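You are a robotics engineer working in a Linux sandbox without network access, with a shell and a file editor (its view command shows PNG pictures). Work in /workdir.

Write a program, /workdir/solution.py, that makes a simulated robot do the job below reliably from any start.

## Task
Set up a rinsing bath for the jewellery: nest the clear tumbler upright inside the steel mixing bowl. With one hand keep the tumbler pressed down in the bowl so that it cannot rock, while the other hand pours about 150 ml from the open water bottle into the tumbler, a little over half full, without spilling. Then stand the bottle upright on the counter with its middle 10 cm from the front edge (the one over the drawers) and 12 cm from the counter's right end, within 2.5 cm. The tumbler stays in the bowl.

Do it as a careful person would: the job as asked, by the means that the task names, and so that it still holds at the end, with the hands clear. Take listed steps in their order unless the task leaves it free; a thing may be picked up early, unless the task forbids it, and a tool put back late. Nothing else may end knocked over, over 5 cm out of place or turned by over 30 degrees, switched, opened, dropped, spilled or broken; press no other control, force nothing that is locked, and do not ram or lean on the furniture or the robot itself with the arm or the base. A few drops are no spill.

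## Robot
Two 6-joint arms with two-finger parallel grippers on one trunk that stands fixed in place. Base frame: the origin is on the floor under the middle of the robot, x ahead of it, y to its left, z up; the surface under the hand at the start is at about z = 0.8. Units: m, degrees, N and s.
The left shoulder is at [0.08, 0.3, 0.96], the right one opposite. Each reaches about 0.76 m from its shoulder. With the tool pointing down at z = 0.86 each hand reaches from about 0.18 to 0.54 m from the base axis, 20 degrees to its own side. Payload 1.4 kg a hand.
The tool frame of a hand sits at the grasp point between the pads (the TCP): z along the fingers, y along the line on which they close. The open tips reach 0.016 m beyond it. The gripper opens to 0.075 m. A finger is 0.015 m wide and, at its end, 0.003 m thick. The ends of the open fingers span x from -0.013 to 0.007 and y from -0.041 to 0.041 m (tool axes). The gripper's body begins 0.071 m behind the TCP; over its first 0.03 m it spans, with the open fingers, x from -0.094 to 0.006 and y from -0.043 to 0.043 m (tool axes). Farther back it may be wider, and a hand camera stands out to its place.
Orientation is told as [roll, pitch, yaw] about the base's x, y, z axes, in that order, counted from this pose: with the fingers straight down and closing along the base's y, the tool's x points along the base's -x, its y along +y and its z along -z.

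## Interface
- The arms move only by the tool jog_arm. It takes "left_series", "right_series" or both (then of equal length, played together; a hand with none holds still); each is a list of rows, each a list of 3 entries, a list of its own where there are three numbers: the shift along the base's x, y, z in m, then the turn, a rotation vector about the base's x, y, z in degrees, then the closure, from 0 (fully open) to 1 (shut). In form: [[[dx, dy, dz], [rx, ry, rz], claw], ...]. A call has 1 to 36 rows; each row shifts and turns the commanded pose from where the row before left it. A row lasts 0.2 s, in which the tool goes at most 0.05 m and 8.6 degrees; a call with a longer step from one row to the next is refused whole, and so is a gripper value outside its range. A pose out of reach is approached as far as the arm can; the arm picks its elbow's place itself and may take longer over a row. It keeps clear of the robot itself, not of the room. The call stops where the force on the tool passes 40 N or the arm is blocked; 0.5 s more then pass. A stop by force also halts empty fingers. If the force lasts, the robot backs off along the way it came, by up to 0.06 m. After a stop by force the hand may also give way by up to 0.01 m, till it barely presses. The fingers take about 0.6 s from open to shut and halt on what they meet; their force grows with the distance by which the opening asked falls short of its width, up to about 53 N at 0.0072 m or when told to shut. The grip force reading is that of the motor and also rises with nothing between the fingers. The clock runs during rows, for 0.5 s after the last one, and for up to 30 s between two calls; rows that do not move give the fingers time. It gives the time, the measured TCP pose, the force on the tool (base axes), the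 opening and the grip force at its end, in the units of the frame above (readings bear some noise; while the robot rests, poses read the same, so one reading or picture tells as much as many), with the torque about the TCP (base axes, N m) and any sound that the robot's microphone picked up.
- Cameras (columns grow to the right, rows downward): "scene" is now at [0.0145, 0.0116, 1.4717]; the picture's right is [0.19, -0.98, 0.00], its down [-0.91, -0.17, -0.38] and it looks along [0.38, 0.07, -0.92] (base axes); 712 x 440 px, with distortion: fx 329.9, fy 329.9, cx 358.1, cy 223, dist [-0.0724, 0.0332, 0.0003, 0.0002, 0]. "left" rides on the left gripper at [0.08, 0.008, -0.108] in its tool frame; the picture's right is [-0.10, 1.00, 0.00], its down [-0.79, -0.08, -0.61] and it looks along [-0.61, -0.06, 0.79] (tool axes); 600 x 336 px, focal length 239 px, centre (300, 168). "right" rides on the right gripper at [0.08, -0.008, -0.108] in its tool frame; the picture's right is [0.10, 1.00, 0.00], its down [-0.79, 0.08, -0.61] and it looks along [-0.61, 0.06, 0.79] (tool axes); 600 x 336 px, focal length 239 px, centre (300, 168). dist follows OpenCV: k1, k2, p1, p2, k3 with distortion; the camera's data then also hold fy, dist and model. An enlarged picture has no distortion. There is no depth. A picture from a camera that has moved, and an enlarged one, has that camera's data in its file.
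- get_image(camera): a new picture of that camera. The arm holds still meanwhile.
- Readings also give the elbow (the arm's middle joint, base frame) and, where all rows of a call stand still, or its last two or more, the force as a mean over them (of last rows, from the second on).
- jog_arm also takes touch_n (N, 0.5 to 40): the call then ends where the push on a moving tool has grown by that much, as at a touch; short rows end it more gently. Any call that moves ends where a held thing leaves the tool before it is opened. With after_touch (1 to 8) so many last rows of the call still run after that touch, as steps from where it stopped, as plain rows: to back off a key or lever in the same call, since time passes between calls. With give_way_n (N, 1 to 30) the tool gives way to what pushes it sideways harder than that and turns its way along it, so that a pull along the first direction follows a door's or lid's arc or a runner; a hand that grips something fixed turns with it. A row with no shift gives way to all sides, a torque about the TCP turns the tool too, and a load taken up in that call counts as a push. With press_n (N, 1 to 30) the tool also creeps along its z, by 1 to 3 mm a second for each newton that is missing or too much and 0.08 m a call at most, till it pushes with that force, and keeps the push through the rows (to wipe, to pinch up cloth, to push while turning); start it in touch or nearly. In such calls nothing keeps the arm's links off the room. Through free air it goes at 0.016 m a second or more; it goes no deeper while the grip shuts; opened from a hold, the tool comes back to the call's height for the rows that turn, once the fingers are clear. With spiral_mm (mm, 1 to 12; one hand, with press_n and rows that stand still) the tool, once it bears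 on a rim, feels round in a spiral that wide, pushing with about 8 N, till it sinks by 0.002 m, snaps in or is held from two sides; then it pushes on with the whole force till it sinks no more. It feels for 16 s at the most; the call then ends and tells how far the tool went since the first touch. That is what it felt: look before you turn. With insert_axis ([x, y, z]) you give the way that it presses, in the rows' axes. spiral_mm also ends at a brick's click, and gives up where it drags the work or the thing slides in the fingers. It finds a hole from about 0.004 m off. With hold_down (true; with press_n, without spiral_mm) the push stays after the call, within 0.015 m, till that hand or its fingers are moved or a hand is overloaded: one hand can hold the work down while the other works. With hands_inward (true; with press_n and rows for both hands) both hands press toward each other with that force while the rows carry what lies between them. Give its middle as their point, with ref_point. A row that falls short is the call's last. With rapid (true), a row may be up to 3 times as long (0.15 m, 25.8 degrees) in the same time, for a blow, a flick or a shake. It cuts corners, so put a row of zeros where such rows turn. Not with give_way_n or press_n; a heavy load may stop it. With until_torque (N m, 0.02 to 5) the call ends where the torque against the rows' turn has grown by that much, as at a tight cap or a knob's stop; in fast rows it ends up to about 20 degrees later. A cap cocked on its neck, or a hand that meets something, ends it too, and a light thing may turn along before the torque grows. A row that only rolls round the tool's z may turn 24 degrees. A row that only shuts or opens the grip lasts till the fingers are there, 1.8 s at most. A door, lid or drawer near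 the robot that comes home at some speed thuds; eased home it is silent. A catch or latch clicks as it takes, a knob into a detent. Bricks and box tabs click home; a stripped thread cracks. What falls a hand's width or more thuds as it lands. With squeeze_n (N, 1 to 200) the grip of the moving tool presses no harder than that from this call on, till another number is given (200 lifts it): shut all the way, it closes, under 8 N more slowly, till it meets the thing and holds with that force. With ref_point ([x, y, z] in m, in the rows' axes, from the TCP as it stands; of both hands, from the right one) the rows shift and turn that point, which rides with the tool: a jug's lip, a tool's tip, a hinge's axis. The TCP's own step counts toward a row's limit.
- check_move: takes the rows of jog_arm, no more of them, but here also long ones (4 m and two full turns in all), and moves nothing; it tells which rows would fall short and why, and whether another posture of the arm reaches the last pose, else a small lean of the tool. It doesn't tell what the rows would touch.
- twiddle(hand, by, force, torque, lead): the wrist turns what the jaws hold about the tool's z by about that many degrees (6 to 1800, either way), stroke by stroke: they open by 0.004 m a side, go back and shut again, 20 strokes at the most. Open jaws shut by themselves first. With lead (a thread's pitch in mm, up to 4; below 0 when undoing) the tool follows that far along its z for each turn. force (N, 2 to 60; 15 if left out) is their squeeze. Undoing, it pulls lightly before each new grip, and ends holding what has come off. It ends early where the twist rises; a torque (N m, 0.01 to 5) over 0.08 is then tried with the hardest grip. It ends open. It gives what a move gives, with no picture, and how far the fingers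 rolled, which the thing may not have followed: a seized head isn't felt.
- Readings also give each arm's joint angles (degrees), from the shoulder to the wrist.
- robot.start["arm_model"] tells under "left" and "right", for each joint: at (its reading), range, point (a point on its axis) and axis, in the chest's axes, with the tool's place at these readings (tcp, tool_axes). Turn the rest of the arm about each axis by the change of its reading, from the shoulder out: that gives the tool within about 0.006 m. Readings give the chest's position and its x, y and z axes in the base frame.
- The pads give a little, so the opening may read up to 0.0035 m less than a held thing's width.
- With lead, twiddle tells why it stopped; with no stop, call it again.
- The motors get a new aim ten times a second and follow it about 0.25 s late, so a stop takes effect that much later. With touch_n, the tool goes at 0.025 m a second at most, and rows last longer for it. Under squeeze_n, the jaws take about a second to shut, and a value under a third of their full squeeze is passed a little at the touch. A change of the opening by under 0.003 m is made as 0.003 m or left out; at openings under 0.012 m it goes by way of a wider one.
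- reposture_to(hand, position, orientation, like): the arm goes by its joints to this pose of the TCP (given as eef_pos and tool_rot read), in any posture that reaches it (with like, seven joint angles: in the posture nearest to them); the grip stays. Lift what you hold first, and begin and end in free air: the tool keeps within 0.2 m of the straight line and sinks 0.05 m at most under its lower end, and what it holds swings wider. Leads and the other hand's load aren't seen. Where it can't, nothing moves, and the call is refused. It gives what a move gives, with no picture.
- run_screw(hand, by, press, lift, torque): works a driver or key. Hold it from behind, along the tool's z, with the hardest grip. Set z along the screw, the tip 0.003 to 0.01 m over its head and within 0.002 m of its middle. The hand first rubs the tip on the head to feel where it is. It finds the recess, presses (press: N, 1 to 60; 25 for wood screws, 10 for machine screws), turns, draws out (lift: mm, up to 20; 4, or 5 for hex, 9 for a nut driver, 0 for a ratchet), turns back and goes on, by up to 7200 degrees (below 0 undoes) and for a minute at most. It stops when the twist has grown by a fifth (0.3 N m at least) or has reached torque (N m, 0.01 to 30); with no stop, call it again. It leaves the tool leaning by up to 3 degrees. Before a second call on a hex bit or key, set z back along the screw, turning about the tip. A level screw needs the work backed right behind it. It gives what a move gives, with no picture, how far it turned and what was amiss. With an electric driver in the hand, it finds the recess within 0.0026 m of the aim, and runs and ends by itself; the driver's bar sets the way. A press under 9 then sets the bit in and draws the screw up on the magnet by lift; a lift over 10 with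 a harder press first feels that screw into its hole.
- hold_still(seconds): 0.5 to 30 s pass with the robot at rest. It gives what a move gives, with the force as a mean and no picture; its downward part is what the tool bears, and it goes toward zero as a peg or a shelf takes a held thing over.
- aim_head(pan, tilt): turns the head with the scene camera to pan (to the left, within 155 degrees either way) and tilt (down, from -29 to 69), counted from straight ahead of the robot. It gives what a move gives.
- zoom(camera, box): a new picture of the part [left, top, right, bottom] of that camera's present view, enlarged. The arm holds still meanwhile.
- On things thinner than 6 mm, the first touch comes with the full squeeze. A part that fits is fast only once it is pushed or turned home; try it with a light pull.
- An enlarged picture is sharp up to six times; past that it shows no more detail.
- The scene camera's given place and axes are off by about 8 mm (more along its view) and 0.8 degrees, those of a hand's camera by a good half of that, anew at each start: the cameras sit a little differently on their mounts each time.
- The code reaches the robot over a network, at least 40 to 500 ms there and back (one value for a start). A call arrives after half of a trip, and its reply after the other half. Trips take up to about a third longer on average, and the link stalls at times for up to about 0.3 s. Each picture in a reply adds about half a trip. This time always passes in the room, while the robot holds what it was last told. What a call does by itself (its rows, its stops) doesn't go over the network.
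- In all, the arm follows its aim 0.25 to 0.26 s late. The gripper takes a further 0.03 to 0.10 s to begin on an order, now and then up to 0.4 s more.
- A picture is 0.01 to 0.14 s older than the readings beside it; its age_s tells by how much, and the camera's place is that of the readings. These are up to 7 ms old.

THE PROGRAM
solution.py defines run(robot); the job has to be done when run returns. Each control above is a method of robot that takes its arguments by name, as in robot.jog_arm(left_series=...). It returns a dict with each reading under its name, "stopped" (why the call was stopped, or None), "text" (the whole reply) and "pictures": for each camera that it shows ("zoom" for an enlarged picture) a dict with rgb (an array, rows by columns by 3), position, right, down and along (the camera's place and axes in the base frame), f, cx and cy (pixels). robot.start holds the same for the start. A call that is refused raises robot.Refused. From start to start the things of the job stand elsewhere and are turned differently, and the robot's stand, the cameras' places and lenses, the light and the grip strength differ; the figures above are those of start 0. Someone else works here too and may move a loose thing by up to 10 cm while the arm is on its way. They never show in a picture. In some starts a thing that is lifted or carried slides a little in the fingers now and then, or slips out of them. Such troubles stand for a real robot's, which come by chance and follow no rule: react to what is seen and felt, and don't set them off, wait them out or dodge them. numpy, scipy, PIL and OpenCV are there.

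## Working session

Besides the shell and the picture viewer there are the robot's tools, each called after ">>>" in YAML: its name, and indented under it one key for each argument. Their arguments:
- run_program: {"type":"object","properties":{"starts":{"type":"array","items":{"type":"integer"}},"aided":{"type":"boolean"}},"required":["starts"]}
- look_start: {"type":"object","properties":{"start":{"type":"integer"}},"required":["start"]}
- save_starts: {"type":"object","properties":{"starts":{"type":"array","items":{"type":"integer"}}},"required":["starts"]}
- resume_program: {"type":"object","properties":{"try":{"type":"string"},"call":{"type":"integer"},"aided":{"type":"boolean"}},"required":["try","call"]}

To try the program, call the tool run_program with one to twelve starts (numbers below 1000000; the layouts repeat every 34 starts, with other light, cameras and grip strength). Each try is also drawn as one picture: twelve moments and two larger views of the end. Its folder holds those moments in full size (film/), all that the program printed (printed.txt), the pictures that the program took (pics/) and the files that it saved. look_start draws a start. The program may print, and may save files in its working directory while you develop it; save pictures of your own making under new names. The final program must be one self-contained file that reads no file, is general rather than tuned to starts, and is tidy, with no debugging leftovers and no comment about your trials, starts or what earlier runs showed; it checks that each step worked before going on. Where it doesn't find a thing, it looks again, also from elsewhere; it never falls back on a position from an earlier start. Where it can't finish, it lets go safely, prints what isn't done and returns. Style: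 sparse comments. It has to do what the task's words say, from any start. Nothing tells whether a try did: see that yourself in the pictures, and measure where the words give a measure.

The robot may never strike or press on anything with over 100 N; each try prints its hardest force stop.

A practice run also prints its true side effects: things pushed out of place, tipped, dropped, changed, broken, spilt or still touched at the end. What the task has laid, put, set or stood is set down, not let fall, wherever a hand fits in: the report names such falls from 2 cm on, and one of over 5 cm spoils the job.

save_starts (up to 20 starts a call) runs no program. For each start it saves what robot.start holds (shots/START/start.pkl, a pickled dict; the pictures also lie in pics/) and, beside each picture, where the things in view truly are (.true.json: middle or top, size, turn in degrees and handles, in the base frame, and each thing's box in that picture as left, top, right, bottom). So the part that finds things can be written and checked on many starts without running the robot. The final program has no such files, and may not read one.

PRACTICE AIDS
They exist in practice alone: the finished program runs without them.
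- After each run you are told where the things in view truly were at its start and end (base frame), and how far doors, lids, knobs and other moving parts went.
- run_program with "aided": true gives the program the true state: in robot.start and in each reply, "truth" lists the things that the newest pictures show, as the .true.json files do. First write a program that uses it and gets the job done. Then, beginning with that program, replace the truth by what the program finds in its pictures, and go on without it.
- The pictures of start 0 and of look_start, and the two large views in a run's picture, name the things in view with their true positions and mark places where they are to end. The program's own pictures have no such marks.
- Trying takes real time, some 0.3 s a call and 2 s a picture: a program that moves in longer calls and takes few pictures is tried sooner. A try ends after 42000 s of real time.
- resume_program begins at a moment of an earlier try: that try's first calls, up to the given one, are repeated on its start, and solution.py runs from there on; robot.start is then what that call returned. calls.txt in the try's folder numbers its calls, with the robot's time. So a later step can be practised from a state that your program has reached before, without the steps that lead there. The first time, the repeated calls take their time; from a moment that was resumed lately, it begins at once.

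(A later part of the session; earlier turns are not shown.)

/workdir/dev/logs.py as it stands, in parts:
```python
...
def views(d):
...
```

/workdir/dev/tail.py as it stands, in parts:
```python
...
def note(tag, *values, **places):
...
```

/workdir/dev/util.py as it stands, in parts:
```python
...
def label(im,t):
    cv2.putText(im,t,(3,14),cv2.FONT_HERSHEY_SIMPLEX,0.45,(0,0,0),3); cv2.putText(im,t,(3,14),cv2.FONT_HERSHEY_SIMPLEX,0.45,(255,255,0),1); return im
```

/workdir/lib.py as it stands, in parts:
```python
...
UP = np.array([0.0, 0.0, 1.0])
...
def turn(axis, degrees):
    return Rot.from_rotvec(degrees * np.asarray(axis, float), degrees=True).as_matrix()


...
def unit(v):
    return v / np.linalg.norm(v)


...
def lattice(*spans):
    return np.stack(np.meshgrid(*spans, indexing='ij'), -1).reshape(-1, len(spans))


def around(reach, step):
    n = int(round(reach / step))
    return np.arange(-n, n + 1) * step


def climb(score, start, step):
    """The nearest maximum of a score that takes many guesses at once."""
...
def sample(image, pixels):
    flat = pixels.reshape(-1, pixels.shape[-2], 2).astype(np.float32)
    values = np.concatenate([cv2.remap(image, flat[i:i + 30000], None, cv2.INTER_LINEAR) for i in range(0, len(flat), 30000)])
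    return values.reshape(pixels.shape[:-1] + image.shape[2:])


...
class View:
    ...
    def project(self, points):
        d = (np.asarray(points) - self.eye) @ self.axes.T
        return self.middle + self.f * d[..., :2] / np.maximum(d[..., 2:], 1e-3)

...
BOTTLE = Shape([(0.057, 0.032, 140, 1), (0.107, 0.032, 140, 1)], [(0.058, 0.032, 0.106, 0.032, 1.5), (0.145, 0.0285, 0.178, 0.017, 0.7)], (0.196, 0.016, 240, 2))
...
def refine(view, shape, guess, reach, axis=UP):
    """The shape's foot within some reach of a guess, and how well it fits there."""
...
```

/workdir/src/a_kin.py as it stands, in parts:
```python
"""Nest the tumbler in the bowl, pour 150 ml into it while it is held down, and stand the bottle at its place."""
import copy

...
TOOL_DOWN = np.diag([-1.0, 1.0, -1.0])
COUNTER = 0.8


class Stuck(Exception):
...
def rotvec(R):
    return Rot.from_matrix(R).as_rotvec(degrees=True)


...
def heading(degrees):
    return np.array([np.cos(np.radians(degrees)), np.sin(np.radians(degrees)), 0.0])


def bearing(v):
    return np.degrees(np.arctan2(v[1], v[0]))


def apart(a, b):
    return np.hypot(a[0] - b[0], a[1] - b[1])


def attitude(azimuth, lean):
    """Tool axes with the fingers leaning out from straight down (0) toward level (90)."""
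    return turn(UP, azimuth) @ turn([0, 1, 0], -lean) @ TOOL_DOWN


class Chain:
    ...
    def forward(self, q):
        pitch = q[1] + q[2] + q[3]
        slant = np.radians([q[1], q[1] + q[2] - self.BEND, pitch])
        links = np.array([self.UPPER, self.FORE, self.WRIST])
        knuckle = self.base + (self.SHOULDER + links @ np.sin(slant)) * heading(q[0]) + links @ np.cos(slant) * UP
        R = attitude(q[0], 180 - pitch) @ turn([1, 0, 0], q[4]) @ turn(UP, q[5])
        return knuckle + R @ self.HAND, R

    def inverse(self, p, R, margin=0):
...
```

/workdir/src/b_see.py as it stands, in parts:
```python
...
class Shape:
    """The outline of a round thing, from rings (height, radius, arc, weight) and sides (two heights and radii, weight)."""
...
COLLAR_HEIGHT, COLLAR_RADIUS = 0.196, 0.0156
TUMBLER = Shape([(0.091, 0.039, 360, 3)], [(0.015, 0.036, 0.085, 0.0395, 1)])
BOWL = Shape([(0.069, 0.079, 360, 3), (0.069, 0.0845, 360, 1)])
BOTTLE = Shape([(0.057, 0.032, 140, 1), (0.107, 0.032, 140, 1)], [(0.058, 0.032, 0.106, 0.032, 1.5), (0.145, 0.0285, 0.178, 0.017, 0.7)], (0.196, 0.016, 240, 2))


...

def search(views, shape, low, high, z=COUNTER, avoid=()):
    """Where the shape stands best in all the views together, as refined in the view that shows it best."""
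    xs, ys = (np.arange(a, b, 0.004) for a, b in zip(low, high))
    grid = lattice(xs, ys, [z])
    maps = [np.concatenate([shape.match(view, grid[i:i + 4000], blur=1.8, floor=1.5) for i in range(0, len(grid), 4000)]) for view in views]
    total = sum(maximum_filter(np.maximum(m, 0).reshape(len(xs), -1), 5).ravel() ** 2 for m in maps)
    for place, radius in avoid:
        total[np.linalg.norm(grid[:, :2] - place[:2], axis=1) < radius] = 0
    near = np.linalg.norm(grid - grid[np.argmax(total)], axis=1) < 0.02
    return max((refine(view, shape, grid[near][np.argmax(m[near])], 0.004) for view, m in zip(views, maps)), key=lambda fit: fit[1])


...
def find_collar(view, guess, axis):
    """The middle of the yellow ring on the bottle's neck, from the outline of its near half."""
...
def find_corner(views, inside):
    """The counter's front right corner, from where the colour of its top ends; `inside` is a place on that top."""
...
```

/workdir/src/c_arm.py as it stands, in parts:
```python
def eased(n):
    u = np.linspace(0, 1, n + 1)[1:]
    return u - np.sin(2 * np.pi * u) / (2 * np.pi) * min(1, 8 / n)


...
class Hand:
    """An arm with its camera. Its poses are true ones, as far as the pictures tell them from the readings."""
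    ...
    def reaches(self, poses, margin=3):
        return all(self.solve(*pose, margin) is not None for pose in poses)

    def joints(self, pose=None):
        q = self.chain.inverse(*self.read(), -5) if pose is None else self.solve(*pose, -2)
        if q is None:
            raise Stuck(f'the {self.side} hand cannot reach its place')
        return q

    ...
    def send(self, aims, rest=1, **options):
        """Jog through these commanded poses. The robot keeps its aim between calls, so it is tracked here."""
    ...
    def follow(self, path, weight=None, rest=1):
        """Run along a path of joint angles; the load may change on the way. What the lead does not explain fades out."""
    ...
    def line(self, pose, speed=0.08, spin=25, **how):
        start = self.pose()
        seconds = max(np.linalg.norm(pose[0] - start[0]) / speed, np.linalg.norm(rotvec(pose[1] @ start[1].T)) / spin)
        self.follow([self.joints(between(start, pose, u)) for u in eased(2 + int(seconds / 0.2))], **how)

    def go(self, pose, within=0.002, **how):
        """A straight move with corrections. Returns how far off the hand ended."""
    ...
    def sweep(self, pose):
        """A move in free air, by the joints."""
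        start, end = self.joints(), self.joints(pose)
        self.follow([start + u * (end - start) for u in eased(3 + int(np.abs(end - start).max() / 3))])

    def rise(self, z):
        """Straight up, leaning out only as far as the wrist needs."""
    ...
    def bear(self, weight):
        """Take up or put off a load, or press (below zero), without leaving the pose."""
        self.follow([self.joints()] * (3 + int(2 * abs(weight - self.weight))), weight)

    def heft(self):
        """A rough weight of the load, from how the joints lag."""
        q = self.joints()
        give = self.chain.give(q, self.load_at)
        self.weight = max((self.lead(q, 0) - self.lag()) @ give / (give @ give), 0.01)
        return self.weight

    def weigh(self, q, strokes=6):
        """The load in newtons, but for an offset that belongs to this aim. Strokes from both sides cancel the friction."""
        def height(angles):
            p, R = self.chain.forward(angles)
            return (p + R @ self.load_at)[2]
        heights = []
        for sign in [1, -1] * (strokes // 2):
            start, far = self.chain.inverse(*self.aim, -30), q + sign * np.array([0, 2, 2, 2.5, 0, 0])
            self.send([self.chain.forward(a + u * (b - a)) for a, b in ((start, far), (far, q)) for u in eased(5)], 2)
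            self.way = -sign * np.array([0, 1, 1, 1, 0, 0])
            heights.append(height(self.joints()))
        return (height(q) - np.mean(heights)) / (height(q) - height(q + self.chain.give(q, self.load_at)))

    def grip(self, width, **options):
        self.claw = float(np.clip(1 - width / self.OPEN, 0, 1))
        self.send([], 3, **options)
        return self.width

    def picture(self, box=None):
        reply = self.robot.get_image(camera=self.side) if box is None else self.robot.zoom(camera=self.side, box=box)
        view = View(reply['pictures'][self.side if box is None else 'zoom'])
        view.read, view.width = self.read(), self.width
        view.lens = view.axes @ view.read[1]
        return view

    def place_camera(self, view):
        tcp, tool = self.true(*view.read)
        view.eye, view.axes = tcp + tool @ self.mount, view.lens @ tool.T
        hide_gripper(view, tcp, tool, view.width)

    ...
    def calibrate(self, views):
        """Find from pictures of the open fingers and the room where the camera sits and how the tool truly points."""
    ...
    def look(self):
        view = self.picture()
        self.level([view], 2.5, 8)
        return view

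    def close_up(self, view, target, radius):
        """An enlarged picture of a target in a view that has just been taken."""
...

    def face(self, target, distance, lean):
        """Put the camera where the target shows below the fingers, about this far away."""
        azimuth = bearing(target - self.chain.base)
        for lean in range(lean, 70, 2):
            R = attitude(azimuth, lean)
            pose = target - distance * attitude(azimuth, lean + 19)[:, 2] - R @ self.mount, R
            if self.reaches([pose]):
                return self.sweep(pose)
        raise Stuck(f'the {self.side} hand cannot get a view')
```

View /workdir/view/a.png

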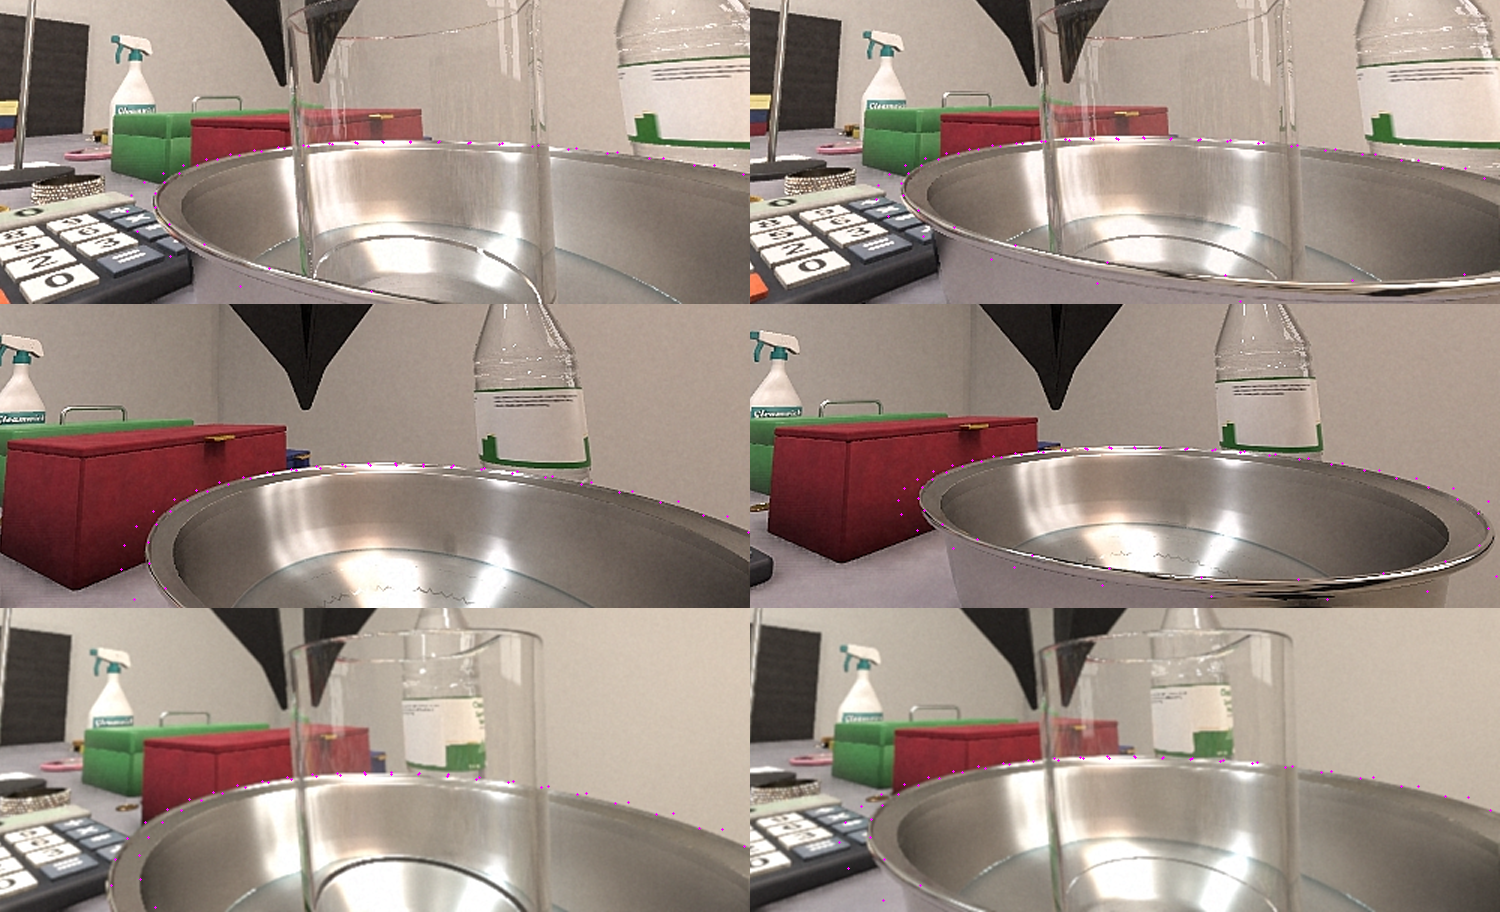

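```bash
cd /workdir && cat > dev/f3.py <<'E'
import sys,time; sys.path[:0]=['/workdir/dev','/workdir']
from logs import *; from lib import *
class Label:
    """The look of the held bottle's label, to tell later how it has slid between the pads. All in the tool frame."""
    def __init__(self, view, foot, axis):
        self.foot, self.axis = foot, axis
        self.forward = np.cross([0, 1, 0], axis)
        toward = np.cross(np.cross(axis, view.eye - foot), axis)
        self.points = np.array([foot + h * axis + 0.032 * turn(axis, a) @ unit(toward) for h in np.arange(0.054, 0.11, 0.001) for a in range(-54, 55, 4)])
        self.pattern = self.read(self.features(view), view, np.zeros((1, 3)))[0]

    @staticmethod
    def features(view):
        logs = np.log(view.rgb.astype(np.float32) + 15)
        grey, green = logs.mean(2), logs[..., 1] - (logs[..., 0] + logs[..., 2]) / 2
        return np.dstack([cv2.GaussianBlur(green, (0, 0), 1.5), cv2.GaussianBlur(grey, (0, 0), 1.5) - cv2.GaussianBlur(grey, (0, 0), 5)])

    def motion(self, slips):
        return slips[:, :1] * self.axis + slips[:, 1:2] * self.forward, Rot.from_rotvec(slips[:, 2:] * [0, 1, 0], degrees=True).as_matrix()

    def read(self, features, view, slips):
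        shift, R = self.motion(slips)
        values = sample(features, view.project(shift[:, None] + self.points @ R.transpose(0, 2, 1)))
        values -= values.mean(1, keepdims=True)
        return values / (np.linalg.norm(values, axis=1, keepdims=True) + 1e-6)

    def track(self, view):
        features = self.features(view)
        def score(slips):
            return (self.read(features, view, slips) * self.pattern).sum(1).mean(1)
        grid = lattice(np.arange(-0.045, 0.015, 0.001), around(0.012, 0.003), around(12, 6))
        return max((climb(score, grid[k], [0.001, 0.001, 2]) for k in np.argsort(-score(grid))[:4]), key=lambda fit: fit[1])
def own(v):
    w=copy.copy(v); w.eye=v.mount; w.axes=v.lens; return w
for d in sys.argv[1:]:
    V,log=views(d); print(d)
    ns=[n for n in V if V[n].side=='right' and 0.05<V[n].width<0.068]
    prev=max(n for n in V if V[n].side=='right' and n<ns[0]); foot,_=refine(V[prev],BOTTLE,V[prev].T['bottle'],0.016)
    p,R=V[ns[0]].pose; L=Label(own(V[ns[0]]),R.T@(foot-p),R.T@UP); print(np.round(L.foot*1000),np.round(L.axis,3))
    for n in ns:
        t0=time.time(); s,sc=L.track(own(V[n])); sh,Q=L.motion(s[None]); p,R=V[n].pose
        ax=R@Q[0]@L.axis; c=p+R@(sh[0]+Q[0]@L.foot)+0.1065*ax; T=V[n].truth['water bottle']
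        print('  ',n,np.round(s*[1000,1000,1],1),round(sc,2),'tilt',round(np.degrees(np.arccos(ax[2])),1),T['tilt'],'err',np.round((c-T['centre'])*1000),round(time.time()-t0,1))
E
(python dev/f3.py 013_start24 013_start5 > /tmp/a.txt & python dev/f3.py 013_start52 013_start31 > /tmp/b.txt; wait); cat /tmp/a.txt /tmp/b.txt
```

```text
013_start24
[76.  1. 23.] [-0.952 -0.005 -0.307]
   60 [0. 0. 0.] 1.0 tilt nan 0 err [-3. -1. 11.] 0.8
   63 [ 0.1 -0.2 -0.2] 0.99 tilt 0.6 0 err [-3. -0. 13.] 0.6
   81 [-4.  -2.4  1.2] 0.88 tilt 1.1 2 err [-4.  5. 11.] 0.6
   97 [-4.7 -2.9 -5.5] 0.8 tilt 77.2 77 err [-12.  10.   2.] 0.6
   116 [-14.4  -4.   -4.5] 0.68 tilt 7.4 9 err [-7.  5. 13.] 0.7
   125 [-23.4  -0.5  -8.2] 0.56 tilt 78.3 78 err [-12.  10.   1.] 0.8
   144 [-28.2   1.5  -7.8] 0.66 tilt 10.9 11 err [-9.  8. 14.] 0.7
   153 [-27.9   0.2  -8.2] 0.55 tilt 80.1 80 err [-13.  11.   1.] 0.7
   172 [-31.1  -2.1  -3. ] 0.64 tilt 6.5 6 err [-8.  5. 14.] 0.8
   179 [-33.7  -4.6   1. ] 0.63 tilt 3.6 4 err [-6.  0. 10.] 0.6
   182 [-33.1  -7.4   5.2] 0.64 tilt 3.1 4 err [-6.  2.  9.] 0.7
013_start5
[71.  0. 27.] [-0.943  0.003 -0.333]
   60 [0. 0. 0.] 1.0 tilt 0.0 0 err [-1.  3. 11.] 0.8
   63 [ 0.1 -0.1 -2. ] 0.97 tilt 3.1 1 err [-0.  1. 17.] 0.6
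   80 [-0.1  0.1 -2. ] 0.94 tilt 4.9 3 err [ 0.  3. 15.] 0.7
   96 [ 0.  -0.4 -2.5] 0.85 tilt 77.7 79 err [-6. 14. 10.] 0.7
   115 [ 0.  -0.1 -2. ] 0.93 tilt 7.3 4 err [-4.  5. 17.] 0.6
   124 [ 0.6  0.2 -3.5] 0.83 tilt 79.6 82 err [-6. 15.  9.] 0.6
   143 [-0.4 -0.4 -1.8] 0.94 tilt 8.3 4 err [-4.  4. 17.] 0.7
   152 [ 0.  -0.2 -2.8] 0.83 tilt 82.5 84 err [-6. 15.  8.] 0.7
   171 [-0.5 -0.2 -1.5] 0.93 tilt 9.0 5 err [-4.  3. 18.] 0.7
   175 [ 0.   0.2 -2. ] 0.93 tilt 3.6 2 err [-3.  4. 18.] 0.7
   177 [-0.2  0.1 -1. ] 0.94 tilt 4.7 0 err [-5.  6. 17.] 0.7
013_start52
[75. -1. 27.] [-0.949  0.008 -0.315]
   62 [0. 0. 0.] 1.0 tilt 0.0 0 err [6. 3. 3.] 0.8
   65 [-0.1 -0.1  0. ] 0.99 tilt 0.4 1 err [7. 6. 5.] 0.6
   83 [ 0.3  0.1 -0.5] 0.92 tilt 2.7 2 err [2. 7. 5.] 0.6
   99 [ 0.3 -0.2 -0.5] 0.9 tilt 78.2 78 err [ 0.  8. -5.] 0.5
   118 [-0.1  0.  -0.2] 0.91 tilt 3.0 3 err [3. 5. 4.] 0.6
   127 [ 0.1 -0.4 -0.8] 0.88 tilt 81.1 81 err [ 1.  7. -4.] 0.9
   146 [ 0.4  0.1 -0.8] 0.91 tilt 3.6 3 err [3. 4. 4.] 0.7
   155 [ 0.3 -0.2 -0.8] 0.87 tilt 83.0 83 err [ 1.  8. -5.] 0.7
   174 [ 0.4  0.5 -0.8] 0.91 tilt 4.6 4 err [3. 5. 4.] 0.8
   178 [ 0.3  0.2 -0.5] 0.98 tilt 0.5 1 err [7. 2. 3.] 0.6
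   180 [-0.1 -0.5  0.2] 0.98 tilt 0.6 1 err [6. 3. 1.] 0.7
013_start31
[73. -1. 27.] [-0.95   0.007 -0.314]
   57 [0. 0. 0.] 1.0 tilt 0.0 0 err [11.  7. -1.] 0.9
   60 [-0.4 -0.4 -0.2] 0.98 tilt 0.4 1 err [10.  6.  2.] 0.8
   78 [ 0.   0.  -0.8] 0.97 tilt 2.4 2 err [8. 7. 2.] 0.7
   96 [-0.6 -0.6 -0.5] 0.88 tilt 77.6 77 err [ 6.  8. -8.] 0.7
   115 [-0.9 -0.8  0. ] 0.95 tilt 1.8 2 err [9. 7. 0.] 0.6
   124 [-0.7 -0.6 -0.5] 0.87 tilt 80.8 81 err [ 7.  7. -8.] 0.6
   143 [-0.9 -0.6 -0.2] 0.96 tilt 1.6 3 err [ 9.  7. -1.] 0.7
   152 [-0.7 -0.4 -0.8] 0.87 tilt 82.7 83 err [ 6.  9. -9.] 0.6
   171 [-0.7 -0.4 -0.5] 0.96 tilt 2.8 4 err [ 9.  6. -0.] 0.7
   175 [-0.9 -0.8 -0.2] 0.94 tilt 1.7 2 err [12.  6. -1.] 0.7
   177 [-0.7 -1.   1.2] 0.95 tilt 1.5 0 err [13.  5. -3.] 0.7/workdir/dev/f3.py:43: RuntimeWarning: invalid value encountered in arccos
  print('  ',n,np.round(s*[1000,1000,1],1),round(sc,2),'tilt',round(np.degrees(np.arccos(ax[2])),1),T['tilt'],'err',np.round((c-T['centre'])*1000),round(time.time()-t0,1))
```

```bash
cd /workdir && cat dev/geo2.py; python - <<'E'
import numpy as np
PROF=np.array([[0.002,.028],[.01,.0313],[.125,.0313],[.135,.031],[.143,.0285],[.18,.016],[.19,.012],[.213,.011]])
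g=np.mgrid[-.032:.032:.0008,-.032:.032:.0008,0.002:.213:.0008].reshape(3,-1).T
g=g[np.hypot(g[:,0],g[:,1])<np.interp(g[:,2],*PROF.T)]; dv=.0008**3*1e6
print('total',len(g)*dv,'at .171',(g[:,2]<.171).sum()*dv)
prev=None
for t in range(66,100,2):
    a=np.radians(t); z=lambda p:-p[...,0]*np.sin(a)+p[...,2]*np.cos(a)
    v=(z(g)<z(np.array([.011,0,.213]))+0.002).sum()*dv
    print(t,round(v),'' if prev is None else round((prev-v)/2,1)); prev=v
E
```

```text
from geo import *
import geo
for s in[24,7,18,14]:
    T=layout(s); C=T['wash bowl']; print('start',s,C)
    for lean,daz in[(45,0),(45,-20),(58,0),(58,-15),(58,-30),(66,-15)]:
      for beta,sig in[(90,-50),(102,-50)]:
            o=ev(C,T['corner'],beta,sig,lean,daz)
            az=bearing(C-L.base)+daz; p=C+0.035*heading(az+90); p[2]=0.985
            q=L.inverse(p,attitude(az,lean)); 
            if o is None: print('  ',lean,daz,beta,sig,'--'); continue
            print('  ',lean,daz,beta,sig,'arm',[round(x[1]*1000) for x in o],'bot',[round(x[2]*1000) for x in o],'box',round(min(x[3] for x in o)*1000),'qR',np.round(o[3][4]),'qL lifted',None if q is None else np.round(q))
total 505.58771200000007 at .171 481.4704640000001
66 488 
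68 482 3.0
70 475 3.8
72 465 5.0
74 452 6.5
76 434 8.8
78 411 11.7
80 378 16.5
82 337 20.4
84 292 22.3
86 246 23.2
88 199 23.4
90 152 23.7
92 111 20.5
94 72 19.5
96 40 15.9
98 20 9.8
```

```bash
cd /workdir && cp -r src src_v1 && python - <<'E'
import re
s=open('src/b_see.py').read()
s=s.replace("""BOTTLE = Shape([(0.057, 0.032, 140, 1), (0.107, 0.032, 140, 1)], [(0.058, 0.032, 0.106, 0.032, 1.5), (0.145, 0.0285, 0.178, 0.017, 0.7)], (0.196, 0.016, 240, 2))
""","""BOWL_CLOSE_BY = Shape([(0.069, 0.0845, 360, 1)])
BOTTLE = Shape([(0.057, 0.032, 140, 1), (0.107, 0.032, 140, 1)],
               [(0.058, 0.032, 0.106, 0.032, 1.5), (0.145, 0.0285, 0.178, 0.017, 0.7)], (COLLAR_HEIGHT, 0.016, 240, 2))
""")
s+='''

class Label:
    """The look of the held bottle's label, which later tells how it has slid between the pads. All in the tool frame."""

    def __init__(self, view, foot, frame):
        self.foot, self.frame = foot, frame
        axis = frame[:, 2]
        toward = unit(np.cross(np.cross(axis, view.eye - foot), axis))
        self.points = np.array([foot + h * axis + 0.032 * turn(axis, a) @ toward
                                for h in np.arange(0.054, 0.11, 0.001) for a in range(-54, 55, 4)])
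        self.pattern = self.unroll(view, self.features(view), np.zeros((1, 3)))[0]

    @staticmethod
    def features(view):
        logs = np.log(view.rgb.astype(np.float32) + 15)
        grey, green = logs.mean(2), logs[..., 1] - (logs[..., 0] + logs[..., 2]) / 2
        return cv2.GaussianBlur(np.dstack([green, grey - cv2.GaussianBlur(grey, (0, 0), 5)]), (0, 0), 1.5)

    def motion(self, slips):
        """A slip is a shift along the bottle, one along the fingers, and a turn about the line on which they close."""
        return slips[:, :2] @ self.frame.T[[2, 0]], Rot.from_rotvec(slips[:, 2:] * [0, 1, 0], degrees=True).as_matrix()

    def unroll(self, view, features, slips):
        shifts, turns = self.motion(slips)
        values = sample(features, view.project(shifts[:, None] + self.points @ turns.transpose(0, 2, 1)))
        values -= values.mean(1, keepdims=True)
        return values / (np.linalg.norm(values, axis=1, keepdims=True) + 1e-6)

    def track(self, view):
        """The slip since the grasp, or None if the label is not seen."""
        features = self.features(view)

        def score(slips):
            return (self.unroll(view, features, slips) * self.pattern).sum(1).mean(1)
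        grid = lattice(np.arange(-0.052, 0.012, 0.001), around(0.012, 0.003), around(12, 6))
        fits = [climb(score, grid[k], [0.001, 0.001, 2]) for k in np.argsort(-score(grid))[:4]]
        slip, likeness = max(fits, key=lambda fit: fit[1])
        note('    label', likeness, *slip * [1000, 1000, 1])
        return slip if likeness > 0.35 else None

    def hold(self, slip):
        """The bottle's foot and axes after a slip."""
        (shift,), (R,) = self.motion(slip[None])
        return shift + R @ self.foot, R @ self.frame
'''
open('src/b_see.py','w').write(s)

s=open('src/c_arm.py').read()
a=s.index('    def weigh('); b=s.index('    def grip(')
s=s[:a]+'''    def weigh(self, aim, strokes=12):
        """The load in newtons, from how the hand sags and tips. Strokes from both sides cancel the joints' friction."""
        loads = []
        for sign in [1, -1] * (strokes // 2):
            start, far = self.chain.inverse(*self.aim, -30), aim + sign * np.array([0, 2, 2, 2.5, 0, 0])
            self.send([self.chain.forward(a + u * (b - a)) for a, b in ((start, far), (far, aim)) for u in eased(5)], 2)
            self.way = -sign * np.array([0, 1, 1, 1, 0, 0])
            q = self.joints()
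            give = self.chain.give(q, self.load_at)
            for gauge in (self.chain.give(q, np.zeros(3)) * self.chain.STIFFNESS, np.array([0, 1, 1, 1, 0, 0])):
                loads.append(gauge @ (q - aim) / (gauge @ give))
        self.weight = np.mean(loads)
        note('    weigh', np.mean(loads[::2]), np.mean(loads[1::2]))
        return self.weight

    def holds(self, thinnest, thickest):
        return self.claw == 1 and thinnest < self.width < thickest

'''+s[b:]
s=s.replace('''    def place_camera(self, view):''','''    def own_view(self):
        """A picture with its camera given in the tool frame."""
        view = self.picture()
        view.eye, view.axes = self.mount, view.lens
        return view

    def place_camera(self, view):''')
a=s.index('    def face(')
s=s[:a]+'''    def face(self, target, distance, lean):
        """Look at a target from about this far, so that it shows below the fingers."""
        azimuth = bearing(target - self.chain.base)
        for lean in range(lean, 70, 2):
            R = attitude(azimuth, lean)
            pose = target - distance * attitude(azimuth, lean + 19)[:, 2] - R @ self.mount, R
            if self.reaches([pose]):
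                self.sweep(pose)
                return self.look()
        raise Stuck(f'the {self.side} hand cannot get a view')

    def watch(self, target):
        """Look at a target from high up by the shoulder, so that it shows between the fingers."""
        azimuth = bearing(target - self.chain.base)
        self.sweep((self.chain.base * [1, 1, 0] + 0.21 * heading(azimuth) + CLEAR * UP, attitude(azimuth, 18)))
        return self.look()
'''
open('src/c_arm.py','w').write(s)
s=open('src/a_kin.py').read()
s=s.replace("COUNTER = 0.8\n","COUNTER, CLEAR = 0.8, 1.07\n")
open('src/a_kin.py','w').write(s)
E
cat > src/d_job.py <<'E'


class Job:
    LOOKOUTS = {'left': [(0.30, 0.22, CLEAR, -5, 18), (0.46, 0.2, 1.06, -10, 27),
                         (0.36, 0.36, CLEAR, 5, 22), (0.34, 0.13, CLEAR, -30, 22)],
                'right': [(0.43, -0.2, 1.08, 8, 26), (0.26, -0.24, CLEAR, 5, 18),
                          (0.36, -0.37, CLEAR, -5, 22), (0.34, -0.15, CLEAR, 28, 22)]}
    # Shape, the score of a clear sighting, and the stretch of the counter (in y) to search.
    THINGS = {'bowl': (BOWL, 0.58, (-0.3, 0.35)), 'tumbler': (TUMBLER, 0.54, (-0.2, 0.5)), 'bottle': (BOTTLE, 0.44, (-0.5, 0.1))}
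    TUMBLER_HEIGHT, TUMBLER_WEIGHT, BOWL_FLOOR, PRESS, CARRY = 0.092, 2.4, 0.004, 7.0, 0.09
    WALL, BELLY = (0.002, 0.016), (0.054, 0.068)
    GRASP_HEIGHT, GRASP_LEAN, SQUEEZE = 0.08, 72, 30
    WANTED, ML_PER_NEWTON, ML_PER_DEGREE, FIRST_TILT, LAST_TILT = 150, 102, 22, 81, 96
    # For each tilt of the bottle, how far its lip stays behind and above the middle of the tumbler's rim.
    POUR = np.array([(0, 0.16, 0.18), (20, 0.11, 0.15), (38, 0.065, 0.112), (50, 0.02, 0.082), (60, 0.012, 0.058),
                     (70, 0.01, 0.038), (80, 0.009, 0.026), (90, 0.009, 0.022)])
    POUR_HEADING, POUR_TWIST = 92, -50
    SPOT = np.array([0.10, 0.12, 0.0])

    def __init__(self, robot):
        self.robot, self.readings = robot, dict(robot.start)
        self.left, self.right = (Hand(robot, side, self.readings) for side in ('left', 'right'))
        self.strictness, self.lean, self.pressed_at = 1.0, 60, None
        self.bowl = self.tumbler = self.bottle = self.corner = self.goal = None
        self.label = self.slip = self.tilt = self.rim = self.offset = None
        self.scale = self.tare = self.steepest = None

    def persist(self, step, tries=5):
        """Each step starts from whatever state the hands are in, so it can simply be tried again."""
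        for k in range(tries):
            self.strictness = 1 - 0.06 * k
            try:
                return step()
            except (Stuck, self.robot.Refused) as trouble:
                if k == tries - 1:
                    raise
                print(f'{trouble}; trying again')
                note(f'RETRY {trouble}')

    # Finding things

    def lookout(self, hand, k):
        x, y, z, azimuth, lean = self.LOOKOUTS[hand.side][k]
        hand.sweep((np.array([x, y, z]), attitude(azimuth, lean)))

    def more_views(self, hand, views):
        """The given views first, then with one more from each lookout in turn."""
        views = list(views)
        yield views
        for k in (1, 2, 3, 0):
            hand.rise(1.04)
            self.lookout(hand, k)
            views.append(hand.look())
            yield views

    def find(self, name, hand, views):
        shape, clear, (right, left) = self.THINGS[name]
        for views in self.more_views(hand, views):
            foot, score = search(views, shape, (0.3, right), (0.76, left), [] if name == 'bowl' else [(self.bowl, 0.1)])
            note('find', len(views), score, **{name: foot})
            if score > clear * self.strictness:
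                return foot
        raise Stuck(f'the {name} is not to be seen')

    def find_again(self, name, hand, view, last):
        """A thing at its last place, near it, or anywhere."""
        shape, clear, _ = self.THINGS[name]
        foot, score = refine(view, shape, last, 0.016)
        note('again', score, **{name: foot})
        if score < clear + 0.05:
            avoid = [] if name == 'bowl' else [(self.bowl, 0.1)]
            foot, score = max((foot, score), search([view], shape, last[:2] - 0.12, last[:2] + 0.12, avoid), key=lambda fit: fit[1])
            note('wider', score, **{name: foot})
        return foot if score > clear * self.strictness else self.find(name, hand, [view])

    def confirm(self, name, view, shape, expected, clear):
        foot, score = refine(view, shape, expected, 0.014)
        note('confirm', score, *(foot - expected) * 1000, **{name: foot})
        if score < clear * self.strictness or apart(foot, expected) > 0.022:
            raise Stuck(f'the {name} is not where it was seen')
        return foot

    def survey(self):
        views = {hand: [hand.picture()] for hand in (self.left, self.right)}
        for hand in views:
            hand.rise(CLEAR)
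        for hand in views:
            for k in range(2):
                self.lookout(hand, k)
                views[hand].append(hand.picture())
            hand.calibrate(views[hand])
        left, right = views[self.left][1:], views[self.right][1:]
        self.bowl = self.find('bowl', self.right, left + right)
        self.tumbler = self.find('tumbler', self.left, left + right)
        self.bottle = self.find('bottle', self.right, right)
        for views in self.more_views(self.right, right):
            self.corner = find_corner(views, self.bowl)
            note('corner', corner=self.corner)
            if self.corner is not None:
                return
        raise Stuck("the counter's corner is not to be seen")

    # The left hand and the tumbler

    def pinch(self, foot, above=0.0, roll=4, inward=0.0):
        """The left hand's pose on the tumbler's rim, rolled to suit its tapering wall, its camera clear of the bowl."""
        for extra in (-10, -20, 0, -30, 10, -40, 20):
            azimuth = bearing(foot - self.left.chain.base) + extra
            rim = foot + (self.TUMBLER_HEIGHT - 0.005) * UP + (0.0355 - inward) * heading(azimuth + 90)
            R = turn(heading(azimuth), -roll) @ attitude(azimuth, self.lean)
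            clear = apart(rim + R @ self.left.mount, self.bowl) > 0.115
            if clear and self.left.reaches([(rim, R), (rim + self.CARRY * UP, R)], 2):
                return rim + above * UP, R
        raise Stuck('the left hand cannot reach the tumbler or the bowl')

    def choose_lean(self):
        for self.lean in range(60, 75):
            with contextlib.suppress(Stuck):
                if all(self.left.reaches([self.pinch(foot, self.CARRY + 0.01)]) for foot in (self.tumbler, self.bowl)):
                    return

    def sight_tumbler(self):
        """Find the tumbler from close by, and tell whether it stands in the middle of the bowl."""
        for _ in range(3):
            last = self.tumbler
            view = self.left.face(last + 0.06 * UP, 0.25, 30)
            self.tumbler = self.find_again('tumbler', self.left, view, last)
            if apart(self.tumbler, last) < 0.03:
                break
        if apart(self.tumbler, self.bowl) > 0.05:
            return False
        self.bowl = self.confirm('bowl', view, BOWL_CLOSE_BY, self.bowl, 0.45)
        note('nested', *(self.tumbler - self.bowl) * 1000)
        return apart(self.tumbler, self.bowl) < 0.014

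    def pinch_tumbler(self, **how):
        hand = self.left
        self.choose_lean()
        hand.sweep(self.pinch(self.tumbler, 0.06, **how))
        hand.grip(0.04)
        hand.go(self.pinch(self.tumbler, 0.045, **how), 0.004)
        view = hand.look()
        if apart(self.tumbler, self.bowl) > 0.05:
            self.tumbler = self.confirm('tumbler', view, TUMBLER, self.tumbler, 0.52)
        else:
            self.confirm('bowl', view, BOWL_CLOSE_BY, self.bowl, 0.5)
            note('inbowl', refine(view, TUMBLER, self.tumbler, 0.008)[1], tumbler=refine(view, TUMBLER, self.tumbler, 0.008)[0])
        hand.go(self.pinch(self.tumbler, 0.025, **how), 0.003)
        if hand.go(self.pinch(self.tumbler, **how), speed=0.03) > 0.008:
            raise Stuck("the fingers did not get down over the tumbler's rim")
        hand.grip(0, squeeze_n=self.SQUEEZE)
        note('pinched', hand.width * 1000, tumbler=self.tumbler, look=hand)
        if not hand.holds(*self.WALL):
            raise Stuck("the fingers missed the tumbler's rim")

    def carry_tumbler(self):
        hand = self.left
        p, R = hand.pose()
        hand.load_at = R.T @ (self.tumbler + 0.04 * UP - p)
        hand.line((p + 0.015 * UP, R), speed=0.012, weight=self.TUMBLER_WEIGHT)
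        hand.line(self.pinch(self.tumbler, self.CARRY))
        note('heft', hand.heft(), hand.width * 1000, look=hand)
        if hand.heft() < 1 or not hand.holds(*self.WALL):
            raise Stuck('the tumbler did not come up')
        for _ in range(4):
            last = self.bowl
            hand.go(self.pinch(last, self.CARRY), 0.004)
            self.bowl = self.find_again('bowl', self.right, self.right.watch(last), last)
            if apart(self.bowl, last) < 0.015:
                break
        else:
            raise Stuck('the bowl does not stay in place')
        hand.go(self.pinch(self.bowl, 0.035), 0.003, speed=0.04)
        self.bowl = self.confirm('bowl', hand.look(), BOWL_CLOSE_BY, self.bowl, 0.52)
        self.tumbler = self.bowl + self.BOWL_FLOOR * UP
        self.lower_tumbler()

    def lower_tumbler(self):
        self.left.go(self.pinch(self.tumbler, 0.012), speed=0.03)
        note('over', tumbler=self.tumbler + 0.012 * UP, look=self.left)
        self.left.line(self.pinch(self.tumbler), speed=0.005, weight=-0.5)
        note('seated', *(self.left.pose()[0] - self.pinch(self.tumbler)[0]) * 1000, tumbler=self.tumbler, look=self.left)

    def free_left(self):
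        """Put back what the left hand carries, let go and lift the fingers off the rim."""
        hand, self.pressed_at = self.left, None
        if not hand.holds(*self.WALL):
            hand.weight = 0.0
        elif hand.weight > 0:
            if apart(hand.pose()[0], self.tumbler) > 0.06:
                hand.rise(self.pinch(self.tumbler, self.CARRY)[0][2])
                hand.line(self.pinch(self.tumbler, self.CARRY))
            self.lower_tumbler()
        if hand.claw == 1:
            hand.bear(0.0)
            hand.grip(0.03)
        p, R = hand.pose()
        if p[2] < 0.945:
            hand.line((p + (0.955 - p[2]) * UP, R), speed=0.04)
        if hand.claw > 0:
            hand.grip(hand.OPEN)

    def nest(self):
        for _ in range(3):
            self.free_left()
            if self.sight_tumbler():
                return
            self.pinch_tumbler()
            self.carry_tumbler()
        raise Stuck('the tumbler does not stand in the middle of the bowl')

    def press(self):
        """Hold the tumbler down by its rim, a little toward its middle so that the push keeps it flat."""
        hand = self.left
        self.pinch_tumbler(roll=0, inward=0.001)
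        self.pressed_at, R = hand.pose()
        hand.load_at = np.zeros(3)
        hand.bear(-self.PRESS)
        note('pressed', *(hand.pose()[0] - self.pressed_at) * 1000, *rotvec(hand.pose()[1] @ R.T), *self.readings['left_ft_force'], tumbler=self.tumbler, look=hand)
        if not self.pressing():
            raise Stuck('the tumbler gave way under the press')

    def pressing(self):
        return self.pressed_at is not None and self.left.holds(*self.WALL) and np.linalg.norm(self.left.pose()[0] - self.pressed_at) < 0.01

    # The right hand and the bottle

    def clasp(self, foot, azimuth, back=0.0, above=0.0):
        return foot + (self.GRASP_HEIGHT + above) * UP - back * heading(azimuth), attitude(azimuth, self.GRASP_LEAN)

    def approach_azimuth(self, foot):
        """From where the right hand can come at a bottle that stands here."""
        for extra in list(range(0, 70, 5)) + list(range(-5, -70, -5)):
            azimuth = bearing(foot - self.right.chain.base) + extra
            poses = [self.clasp(foot, azimuth, back, above) for back, above in ((0, 0), (0.08, 0), (0.1, 0.1))]
            if self.right.reaches(poses, 5) and all(apart(foot - back * heading(azimuth), self.bowl) > 0.125 for back in (0.05, 0.1)):
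                return azimuth
        raise Stuck('the right hand cannot get at the bottle or its place')

    def sight_bottle(self):
        """Find the bottle, and tell the way from there to its place."""
        for _ in range(3):
            last = self.bottle
            view = self.right.watch(last)
            self.bottle = self.find_again('bottle', self.right, view, last)
            if apart(self.bottle, last) < 0.03:
                break
        corner = find_corner([view], self.bowl)
        note('corner', corner=corner)
        if corner is None or apart(corner, self.corner) > 0.03:
            corner = self.corner
        return (corner + self.SPOT - self.bottle) * [1, 1, 0]

    def take_bottle(self, way):
        hand = self.right
        azimuth = self.approach_azimuth(self.bottle)
        hand.sweep(self.clasp(self.bottle, azimuth, 0.1, 0.1))
        for back, above in ((0.1, 0.1), (0.07, 0), (0.035, 0)):
            hand.go(self.clasp(self.bottle, azimuth, back, above), 0.01 if above else 0.002, speed=0.06)
            self.bottle = self.confirm('bottle', hand.look(), BOTTLE, self.bottle, 0.42)
        if hand.go(self.clasp(self.bottle, azimuth), speed=0.04) > 0.008:
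            raise Stuck('the fingers did not get round the bottle')
        hand.grip(0, squeeze_n=self.SQUEEZE)
        if not hand.holds(*self.BELLY):
            raise Stuck('the fingers missed the bottle')
        p, R = hand.pose()
        self.goal = self.bottle + way
        middle = R.T @ (self.bottle + self.GRASP_HEIGHT * UP - p) * [1, 0, 1]
        self.label = Label(hand.own_view(), middle - self.GRASP_HEIGHT * R.T @ UP, R.T @ turn(UP, azimuth))
        self.adopt(np.zeros(3))
        hand.line((p + 0.02 * UP, R), speed=0.01, weight=4.0)
        note('taken', hand.width * 1000, hand.heft(), bottle=self.bottle + hand.pose()[0] - p)
        if hand.heft() < 1 or not hand.holds(*self.BELLY):
            raise Stuck('the bottle did not come up')

    def adopt(self, slip):
        self.slip = slip
        foot, frame = self.label.hold(slip)
        self.right.load_at = foot + 0.07 * frame[:, 2]

    def new_slip(self):
        """The bottle's slip in the fingers if it has changed, else None."""
        slip = self.label.track(self.right.own_view())
        if slip is None or not self.right.holds(*self.BELLY):
            raise Stuck('the bottle has left its place in the fingers')
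        return slip if np.any(np.abs(slip - self.slip) > [0.002, 0.002, 2.5]) else None

    def bottle_pose(self):
        (p, R), (foot, frame) = self.right.pose(), self.label.hold(self.slip)
        return p + R @ foot, R @ frame[:, 2]

    def holding(self, foot, axes, slip=None):
        """The right hand's pose that gives the bottle this foot and these axes."""
        foot_in_hand, frame = self.label.hold(self.slip if slip is None else slip)
        R = axes @ frame.T
        return foot - R @ foot_in_hand, R

    def carry_bottle(self, pose):
        """Over the bowl's rim to a pose nearby."""
        hand = self.right
        p, R = hand.pose()
        if apart(p, pose[0]) > 0.04:
            z = p[2] + self.goal[2] + self.CARRY - self.bottle_pose()[0][2]
            hand.line((p + (z - p[2]) * UP, R), speed=0.05)
            hand.line((pose[0] + (z - pose[0][2]) * UP, pose[1]), speed=0.06)
        hand.go(pose, speed=0.05)

    def free_right(self):
        """Stand what the right hand carries at the bottle's place, let go and draw back."""
        hand = self.right
        if not hand.holds(*self.BELLY):
            hand.weight = 0.0
        elif hand.weight > 0:
            if self.tilt:
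                self.tip(0, 15)
            axes = turn(UP, self.approach_azimuth(self.goal))
            for above in (0.04, 0.015):
                with contextlib.suppress(Stuck):
                    slip = self.new_slip()
                    if slip is not None and hand.reaches([self.holding(self.goal, axes, slip)]):
                        self.adopt(slip)
                self.carry_bottle(self.holding(self.goal + above * UP, axes))
            note('over', bottle=self.goal + 0.015 * UP, look=hand)
            hand.line(self.holding(self.goal, axes), speed=0.004, weight=0.0)
            note('down', *(hand.pose()[0] - self.holding(self.goal, axes)[0]) * 1000, bottle=self.goal, look=hand)
            self.bottle = self.goal
        self.tilt = None
        if hand.claw > 0:
            hand.grip(hand.OPEN)
        p, R = hand.pose()
        if p[2] < 1.03:
            for back in np.arange(0.07, 0, -0.01):
                pose = p - back * heading(bearing(R[:, 2])) + 0.02 * UP, R
                if hand.reaches([pose]):
                    hand.line(pose, speed=0.04)
                    break
            hand.rise(CLEAR)

    def pouring(self, tilt, shift=0.0, slip=None):
        """The right hand's pose with the bottle tipped this far toward the tumbler."""
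        back, above = (np.interp(tilt, self.POUR[:, 0], self.POUR[:, k]) for k in (1, 2))
        axes = turn(UP, self.POUR_HEADING) @ turn([0, 1, 0], tilt)
        lip = self.rim - self.offset + above * UP - back * heading(self.POUR_HEADING) + shift
        return self.holding(lip - axes @ [0.012, 0, 0.213], axes @ turn(UP, self.POUR_TWIST), slip)

    def tip(self, tilt, rate, weight=None):
        steps = eased(2 + int(abs(tilt - self.tilt) / rate / 0.2))
        path = [self.right.joints(self.pouring(self.tilt + u * (tilt - self.tilt))) for u in steps]
        try:
            self.right.follow(path, weight)
        except Stuck:
            tilt = min(self.true_tilt(), max(tilt, self.tilt))
            raise
        finally:
            self.tilt = tilt

    def true_tilt(self):
        return np.degrees(np.arccos(np.clip(self.bottle_pose()[1][2], -1, 1)))

    def follow_slip(self, top, limits=(0.026, 0.012, 12)):
        """Make up for a slip of the bottle, as far as that leaves room to pour."""
        slip = self.new_slip()
        if np.any(np.abs(self.slip if slip is None else slip) > limits):
            raise Stuck('the bottle has slid too far in the fingers')
        if not self.right.reaches([self.pouring(tilt, slip=slip) for tilt in np.linspace(self.tilt, top, 8)], 0):
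            raise Stuck('the bottle cannot be tipped with this grip')
        if slip is not None:
            self.adopt(slip)
            self.right.line(self.pouring(self.tilt), speed=0.02, spin=5)

    def align(self):
        """Show the bottle's collar to the left hand's camera, which tells where it truly is beside the tumbler."""
        aside = -0.025 * heading(bearing(self.left.pose()[1][:, 2]) + 90) - 0.02 * heading(self.POUR_HEADING)
        self.tip(30, 15)
        for self.tilt, away in ((42, 1), (42, 1), (38, 1.5), (45, 1.8), (34, 1), (42, 1)):
            self.right.go(self.pouring(self.tilt, away * aside), 0.003)
            foot, axis = self.bottle_pose()
            reckoned = foot + COLLAR_HEIGHT * axis
            view = self.left.look()
            guess = find_collar(view, reckoned + self.offset, axis)
            guess = reckoned + self.offset if guess is None else guess
            seen = find_collar(self.left.close_up(view, guess, 0.03), guess, axis)
            note('ring', ring=(seen, self.rim, reckoned, axis))
            if seen is not None and np.linalg.norm(seen - reckoned) < 0.045:
                change, self.offset = seen - reckoned - self.offset, seen - reckoned
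                if np.linalg.norm(change) < 0.008:
                    self.right.go(self.pouring(self.tilt), 0.003)
                    return
        raise Stuck("the bottle's mouth could not be lined up with the tumbler")

    def pour_once(self, top, expected):
        hand = self.right
        self.align()
        self.tip(60, 8)
        self.follow_slip(top)
        if not self.pressing():
            raise Stuck('the tumbler is no longer held down')
        self.tip(top - 8, 4)
        self.follow_slip(top)
        self.tip(top, 2, hand.weight - expected / self.ML_PER_NEWTON)
        note('top', top, self.true_tilt(), *self.readings['left_ft_force'], top=self)
        self.readings.update(self.robot.hold_still(seconds=3))
        self.steepest = max(self.true_tilt(), top - 1, self.steepest or 0)
        note('held', self.true_tilt(), tumbler=self.tumbler, look=hand)
        self.tip(45, 12)
        self.tip(0, 15)

    def pour(self):
        """Pour in portions, weighing the bottle in between, until the tumbler has its amount."""
        hand = self.right
        if self.label is not None:
            self.free_right()
        if not self.pressing():
            self.nest()
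            self.press()
        self.free_right()
        self.take_bottle(self.sight_bottle())
        p, R = self.left.pose()
        self.rim, self.offset = p - 0.0355 * heading(bearing(R[:, 2]) + 90) + 0.005 * UP, np.zeros(3)
        self.carry_bottle(self.pouring(0))
        self.tilt = 0
        for _ in range(8):
            self.follow_slip(self.FIRST_TILT, (0.016, 0.008, 9))
            if self.scale is None or apart(hand.chain.forward(self.scale)[0], hand.pose()[0]) > 0.06:
                self.scale = hand.chain.inverse(*hand.aim)
            hand.follow([hand.joints() + u * (self.scale + hand.weight * hand.chain.give(self.scale, hand.load_at) - hand.joints()) for u in eased(6)])
            load = hand.weigh(self.scale) * self.ML_PER_NEWTON
            if self.steepest is None:
                self.tare = load
            missing = self.WANTED - (self.tare - load)
            note('POURED', self.tare - load, level=self)
            if missing < 11:
                return print(f'Poured about {self.tare - load:.0f} ml.')
            portion = missing if missing < 60 else 0.8 * missing
            top = self.FIRST_TILT if self.steepest is None else self.steepest + portion / self.ML_PER_DEGREE
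            if top > self.LAST_TILT:
                break
            hand.line(self.pouring(0))
            self.pour_once(top, portion)
        raise Stuck('not enough water comes out of the bottle')

    def stand_bottle(self):
        for _ in range(3):
            self.free_right()
            way = self.sight_bottle()
            note('STOOD', *way * 1000)
            if np.linalg.norm(way) < 0.013 / self.strictness ** 2:
                return
            self.take_bottle(way)
        raise Stuck('the bottle does not stand at its place')

    def let_go(self):
        self.nest()
        note('end', tumbler=self.tumbler, fill=self)
        self.left.rise(1.04)
        self.lookout(self.left, 0)


def run(robot):
    job = Job(robot)
    steps = [('finding the things', job.survey),
             ('nesting the tumbler in the bowl and pouring 150 ml into it while it is held down', job.pour),
             ('standing the bottle at its place', job.stand_bottle),
             ('leaving the tumbler upright in the bowl', job.let_go)]
    try:
        while steps:
            job.persist(steps[0][1])
            steps.pop(0)
        print('Done.')
    except (Stuck, robot.Refused) as trouble:
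        for release in (job.free_right, job.free_left, lambda: job.left.rise(CLEAR)):
            with contextlib.suppress(Stuck, robot.Refused):
                job.persist(release, 2)
        print(f'Gave up: {trouble}. Not done: {"; ".join(name for name, _ in steps)}.')
E
sed -i 's/^import copy$/import contextlib\nimport copy/' src/a_kin.py
sed -i 's/def search(views, shape, low, high, z=COUNTER, avoid=()):/def search(views, shape, low, high, avoid=()):/; s/grid = lattice(xs, ys, \[z\])/grid = lattice(xs, ys, [COUNTER])/' src/b_see.py; grep -n "def search" -A4 src/b_see.py
```

```text
191:def search(views, shape, low, high, avoid=()):
192-    """Where the shape stands best in all the views together, as refined in the view that shows it best."""
193-    xs, ys = (np.arange(a, b, 0.004) for a, b in zip(low, high))
194-    grid = lattice(xs, ys, [COUNTER])
195-    maps = [np.concatenate([shape.match(view, grid[i:i + 4000], blur=1.8, floor=1.5) for i in range(0, len(grid), 4000)]) for view in views]
```

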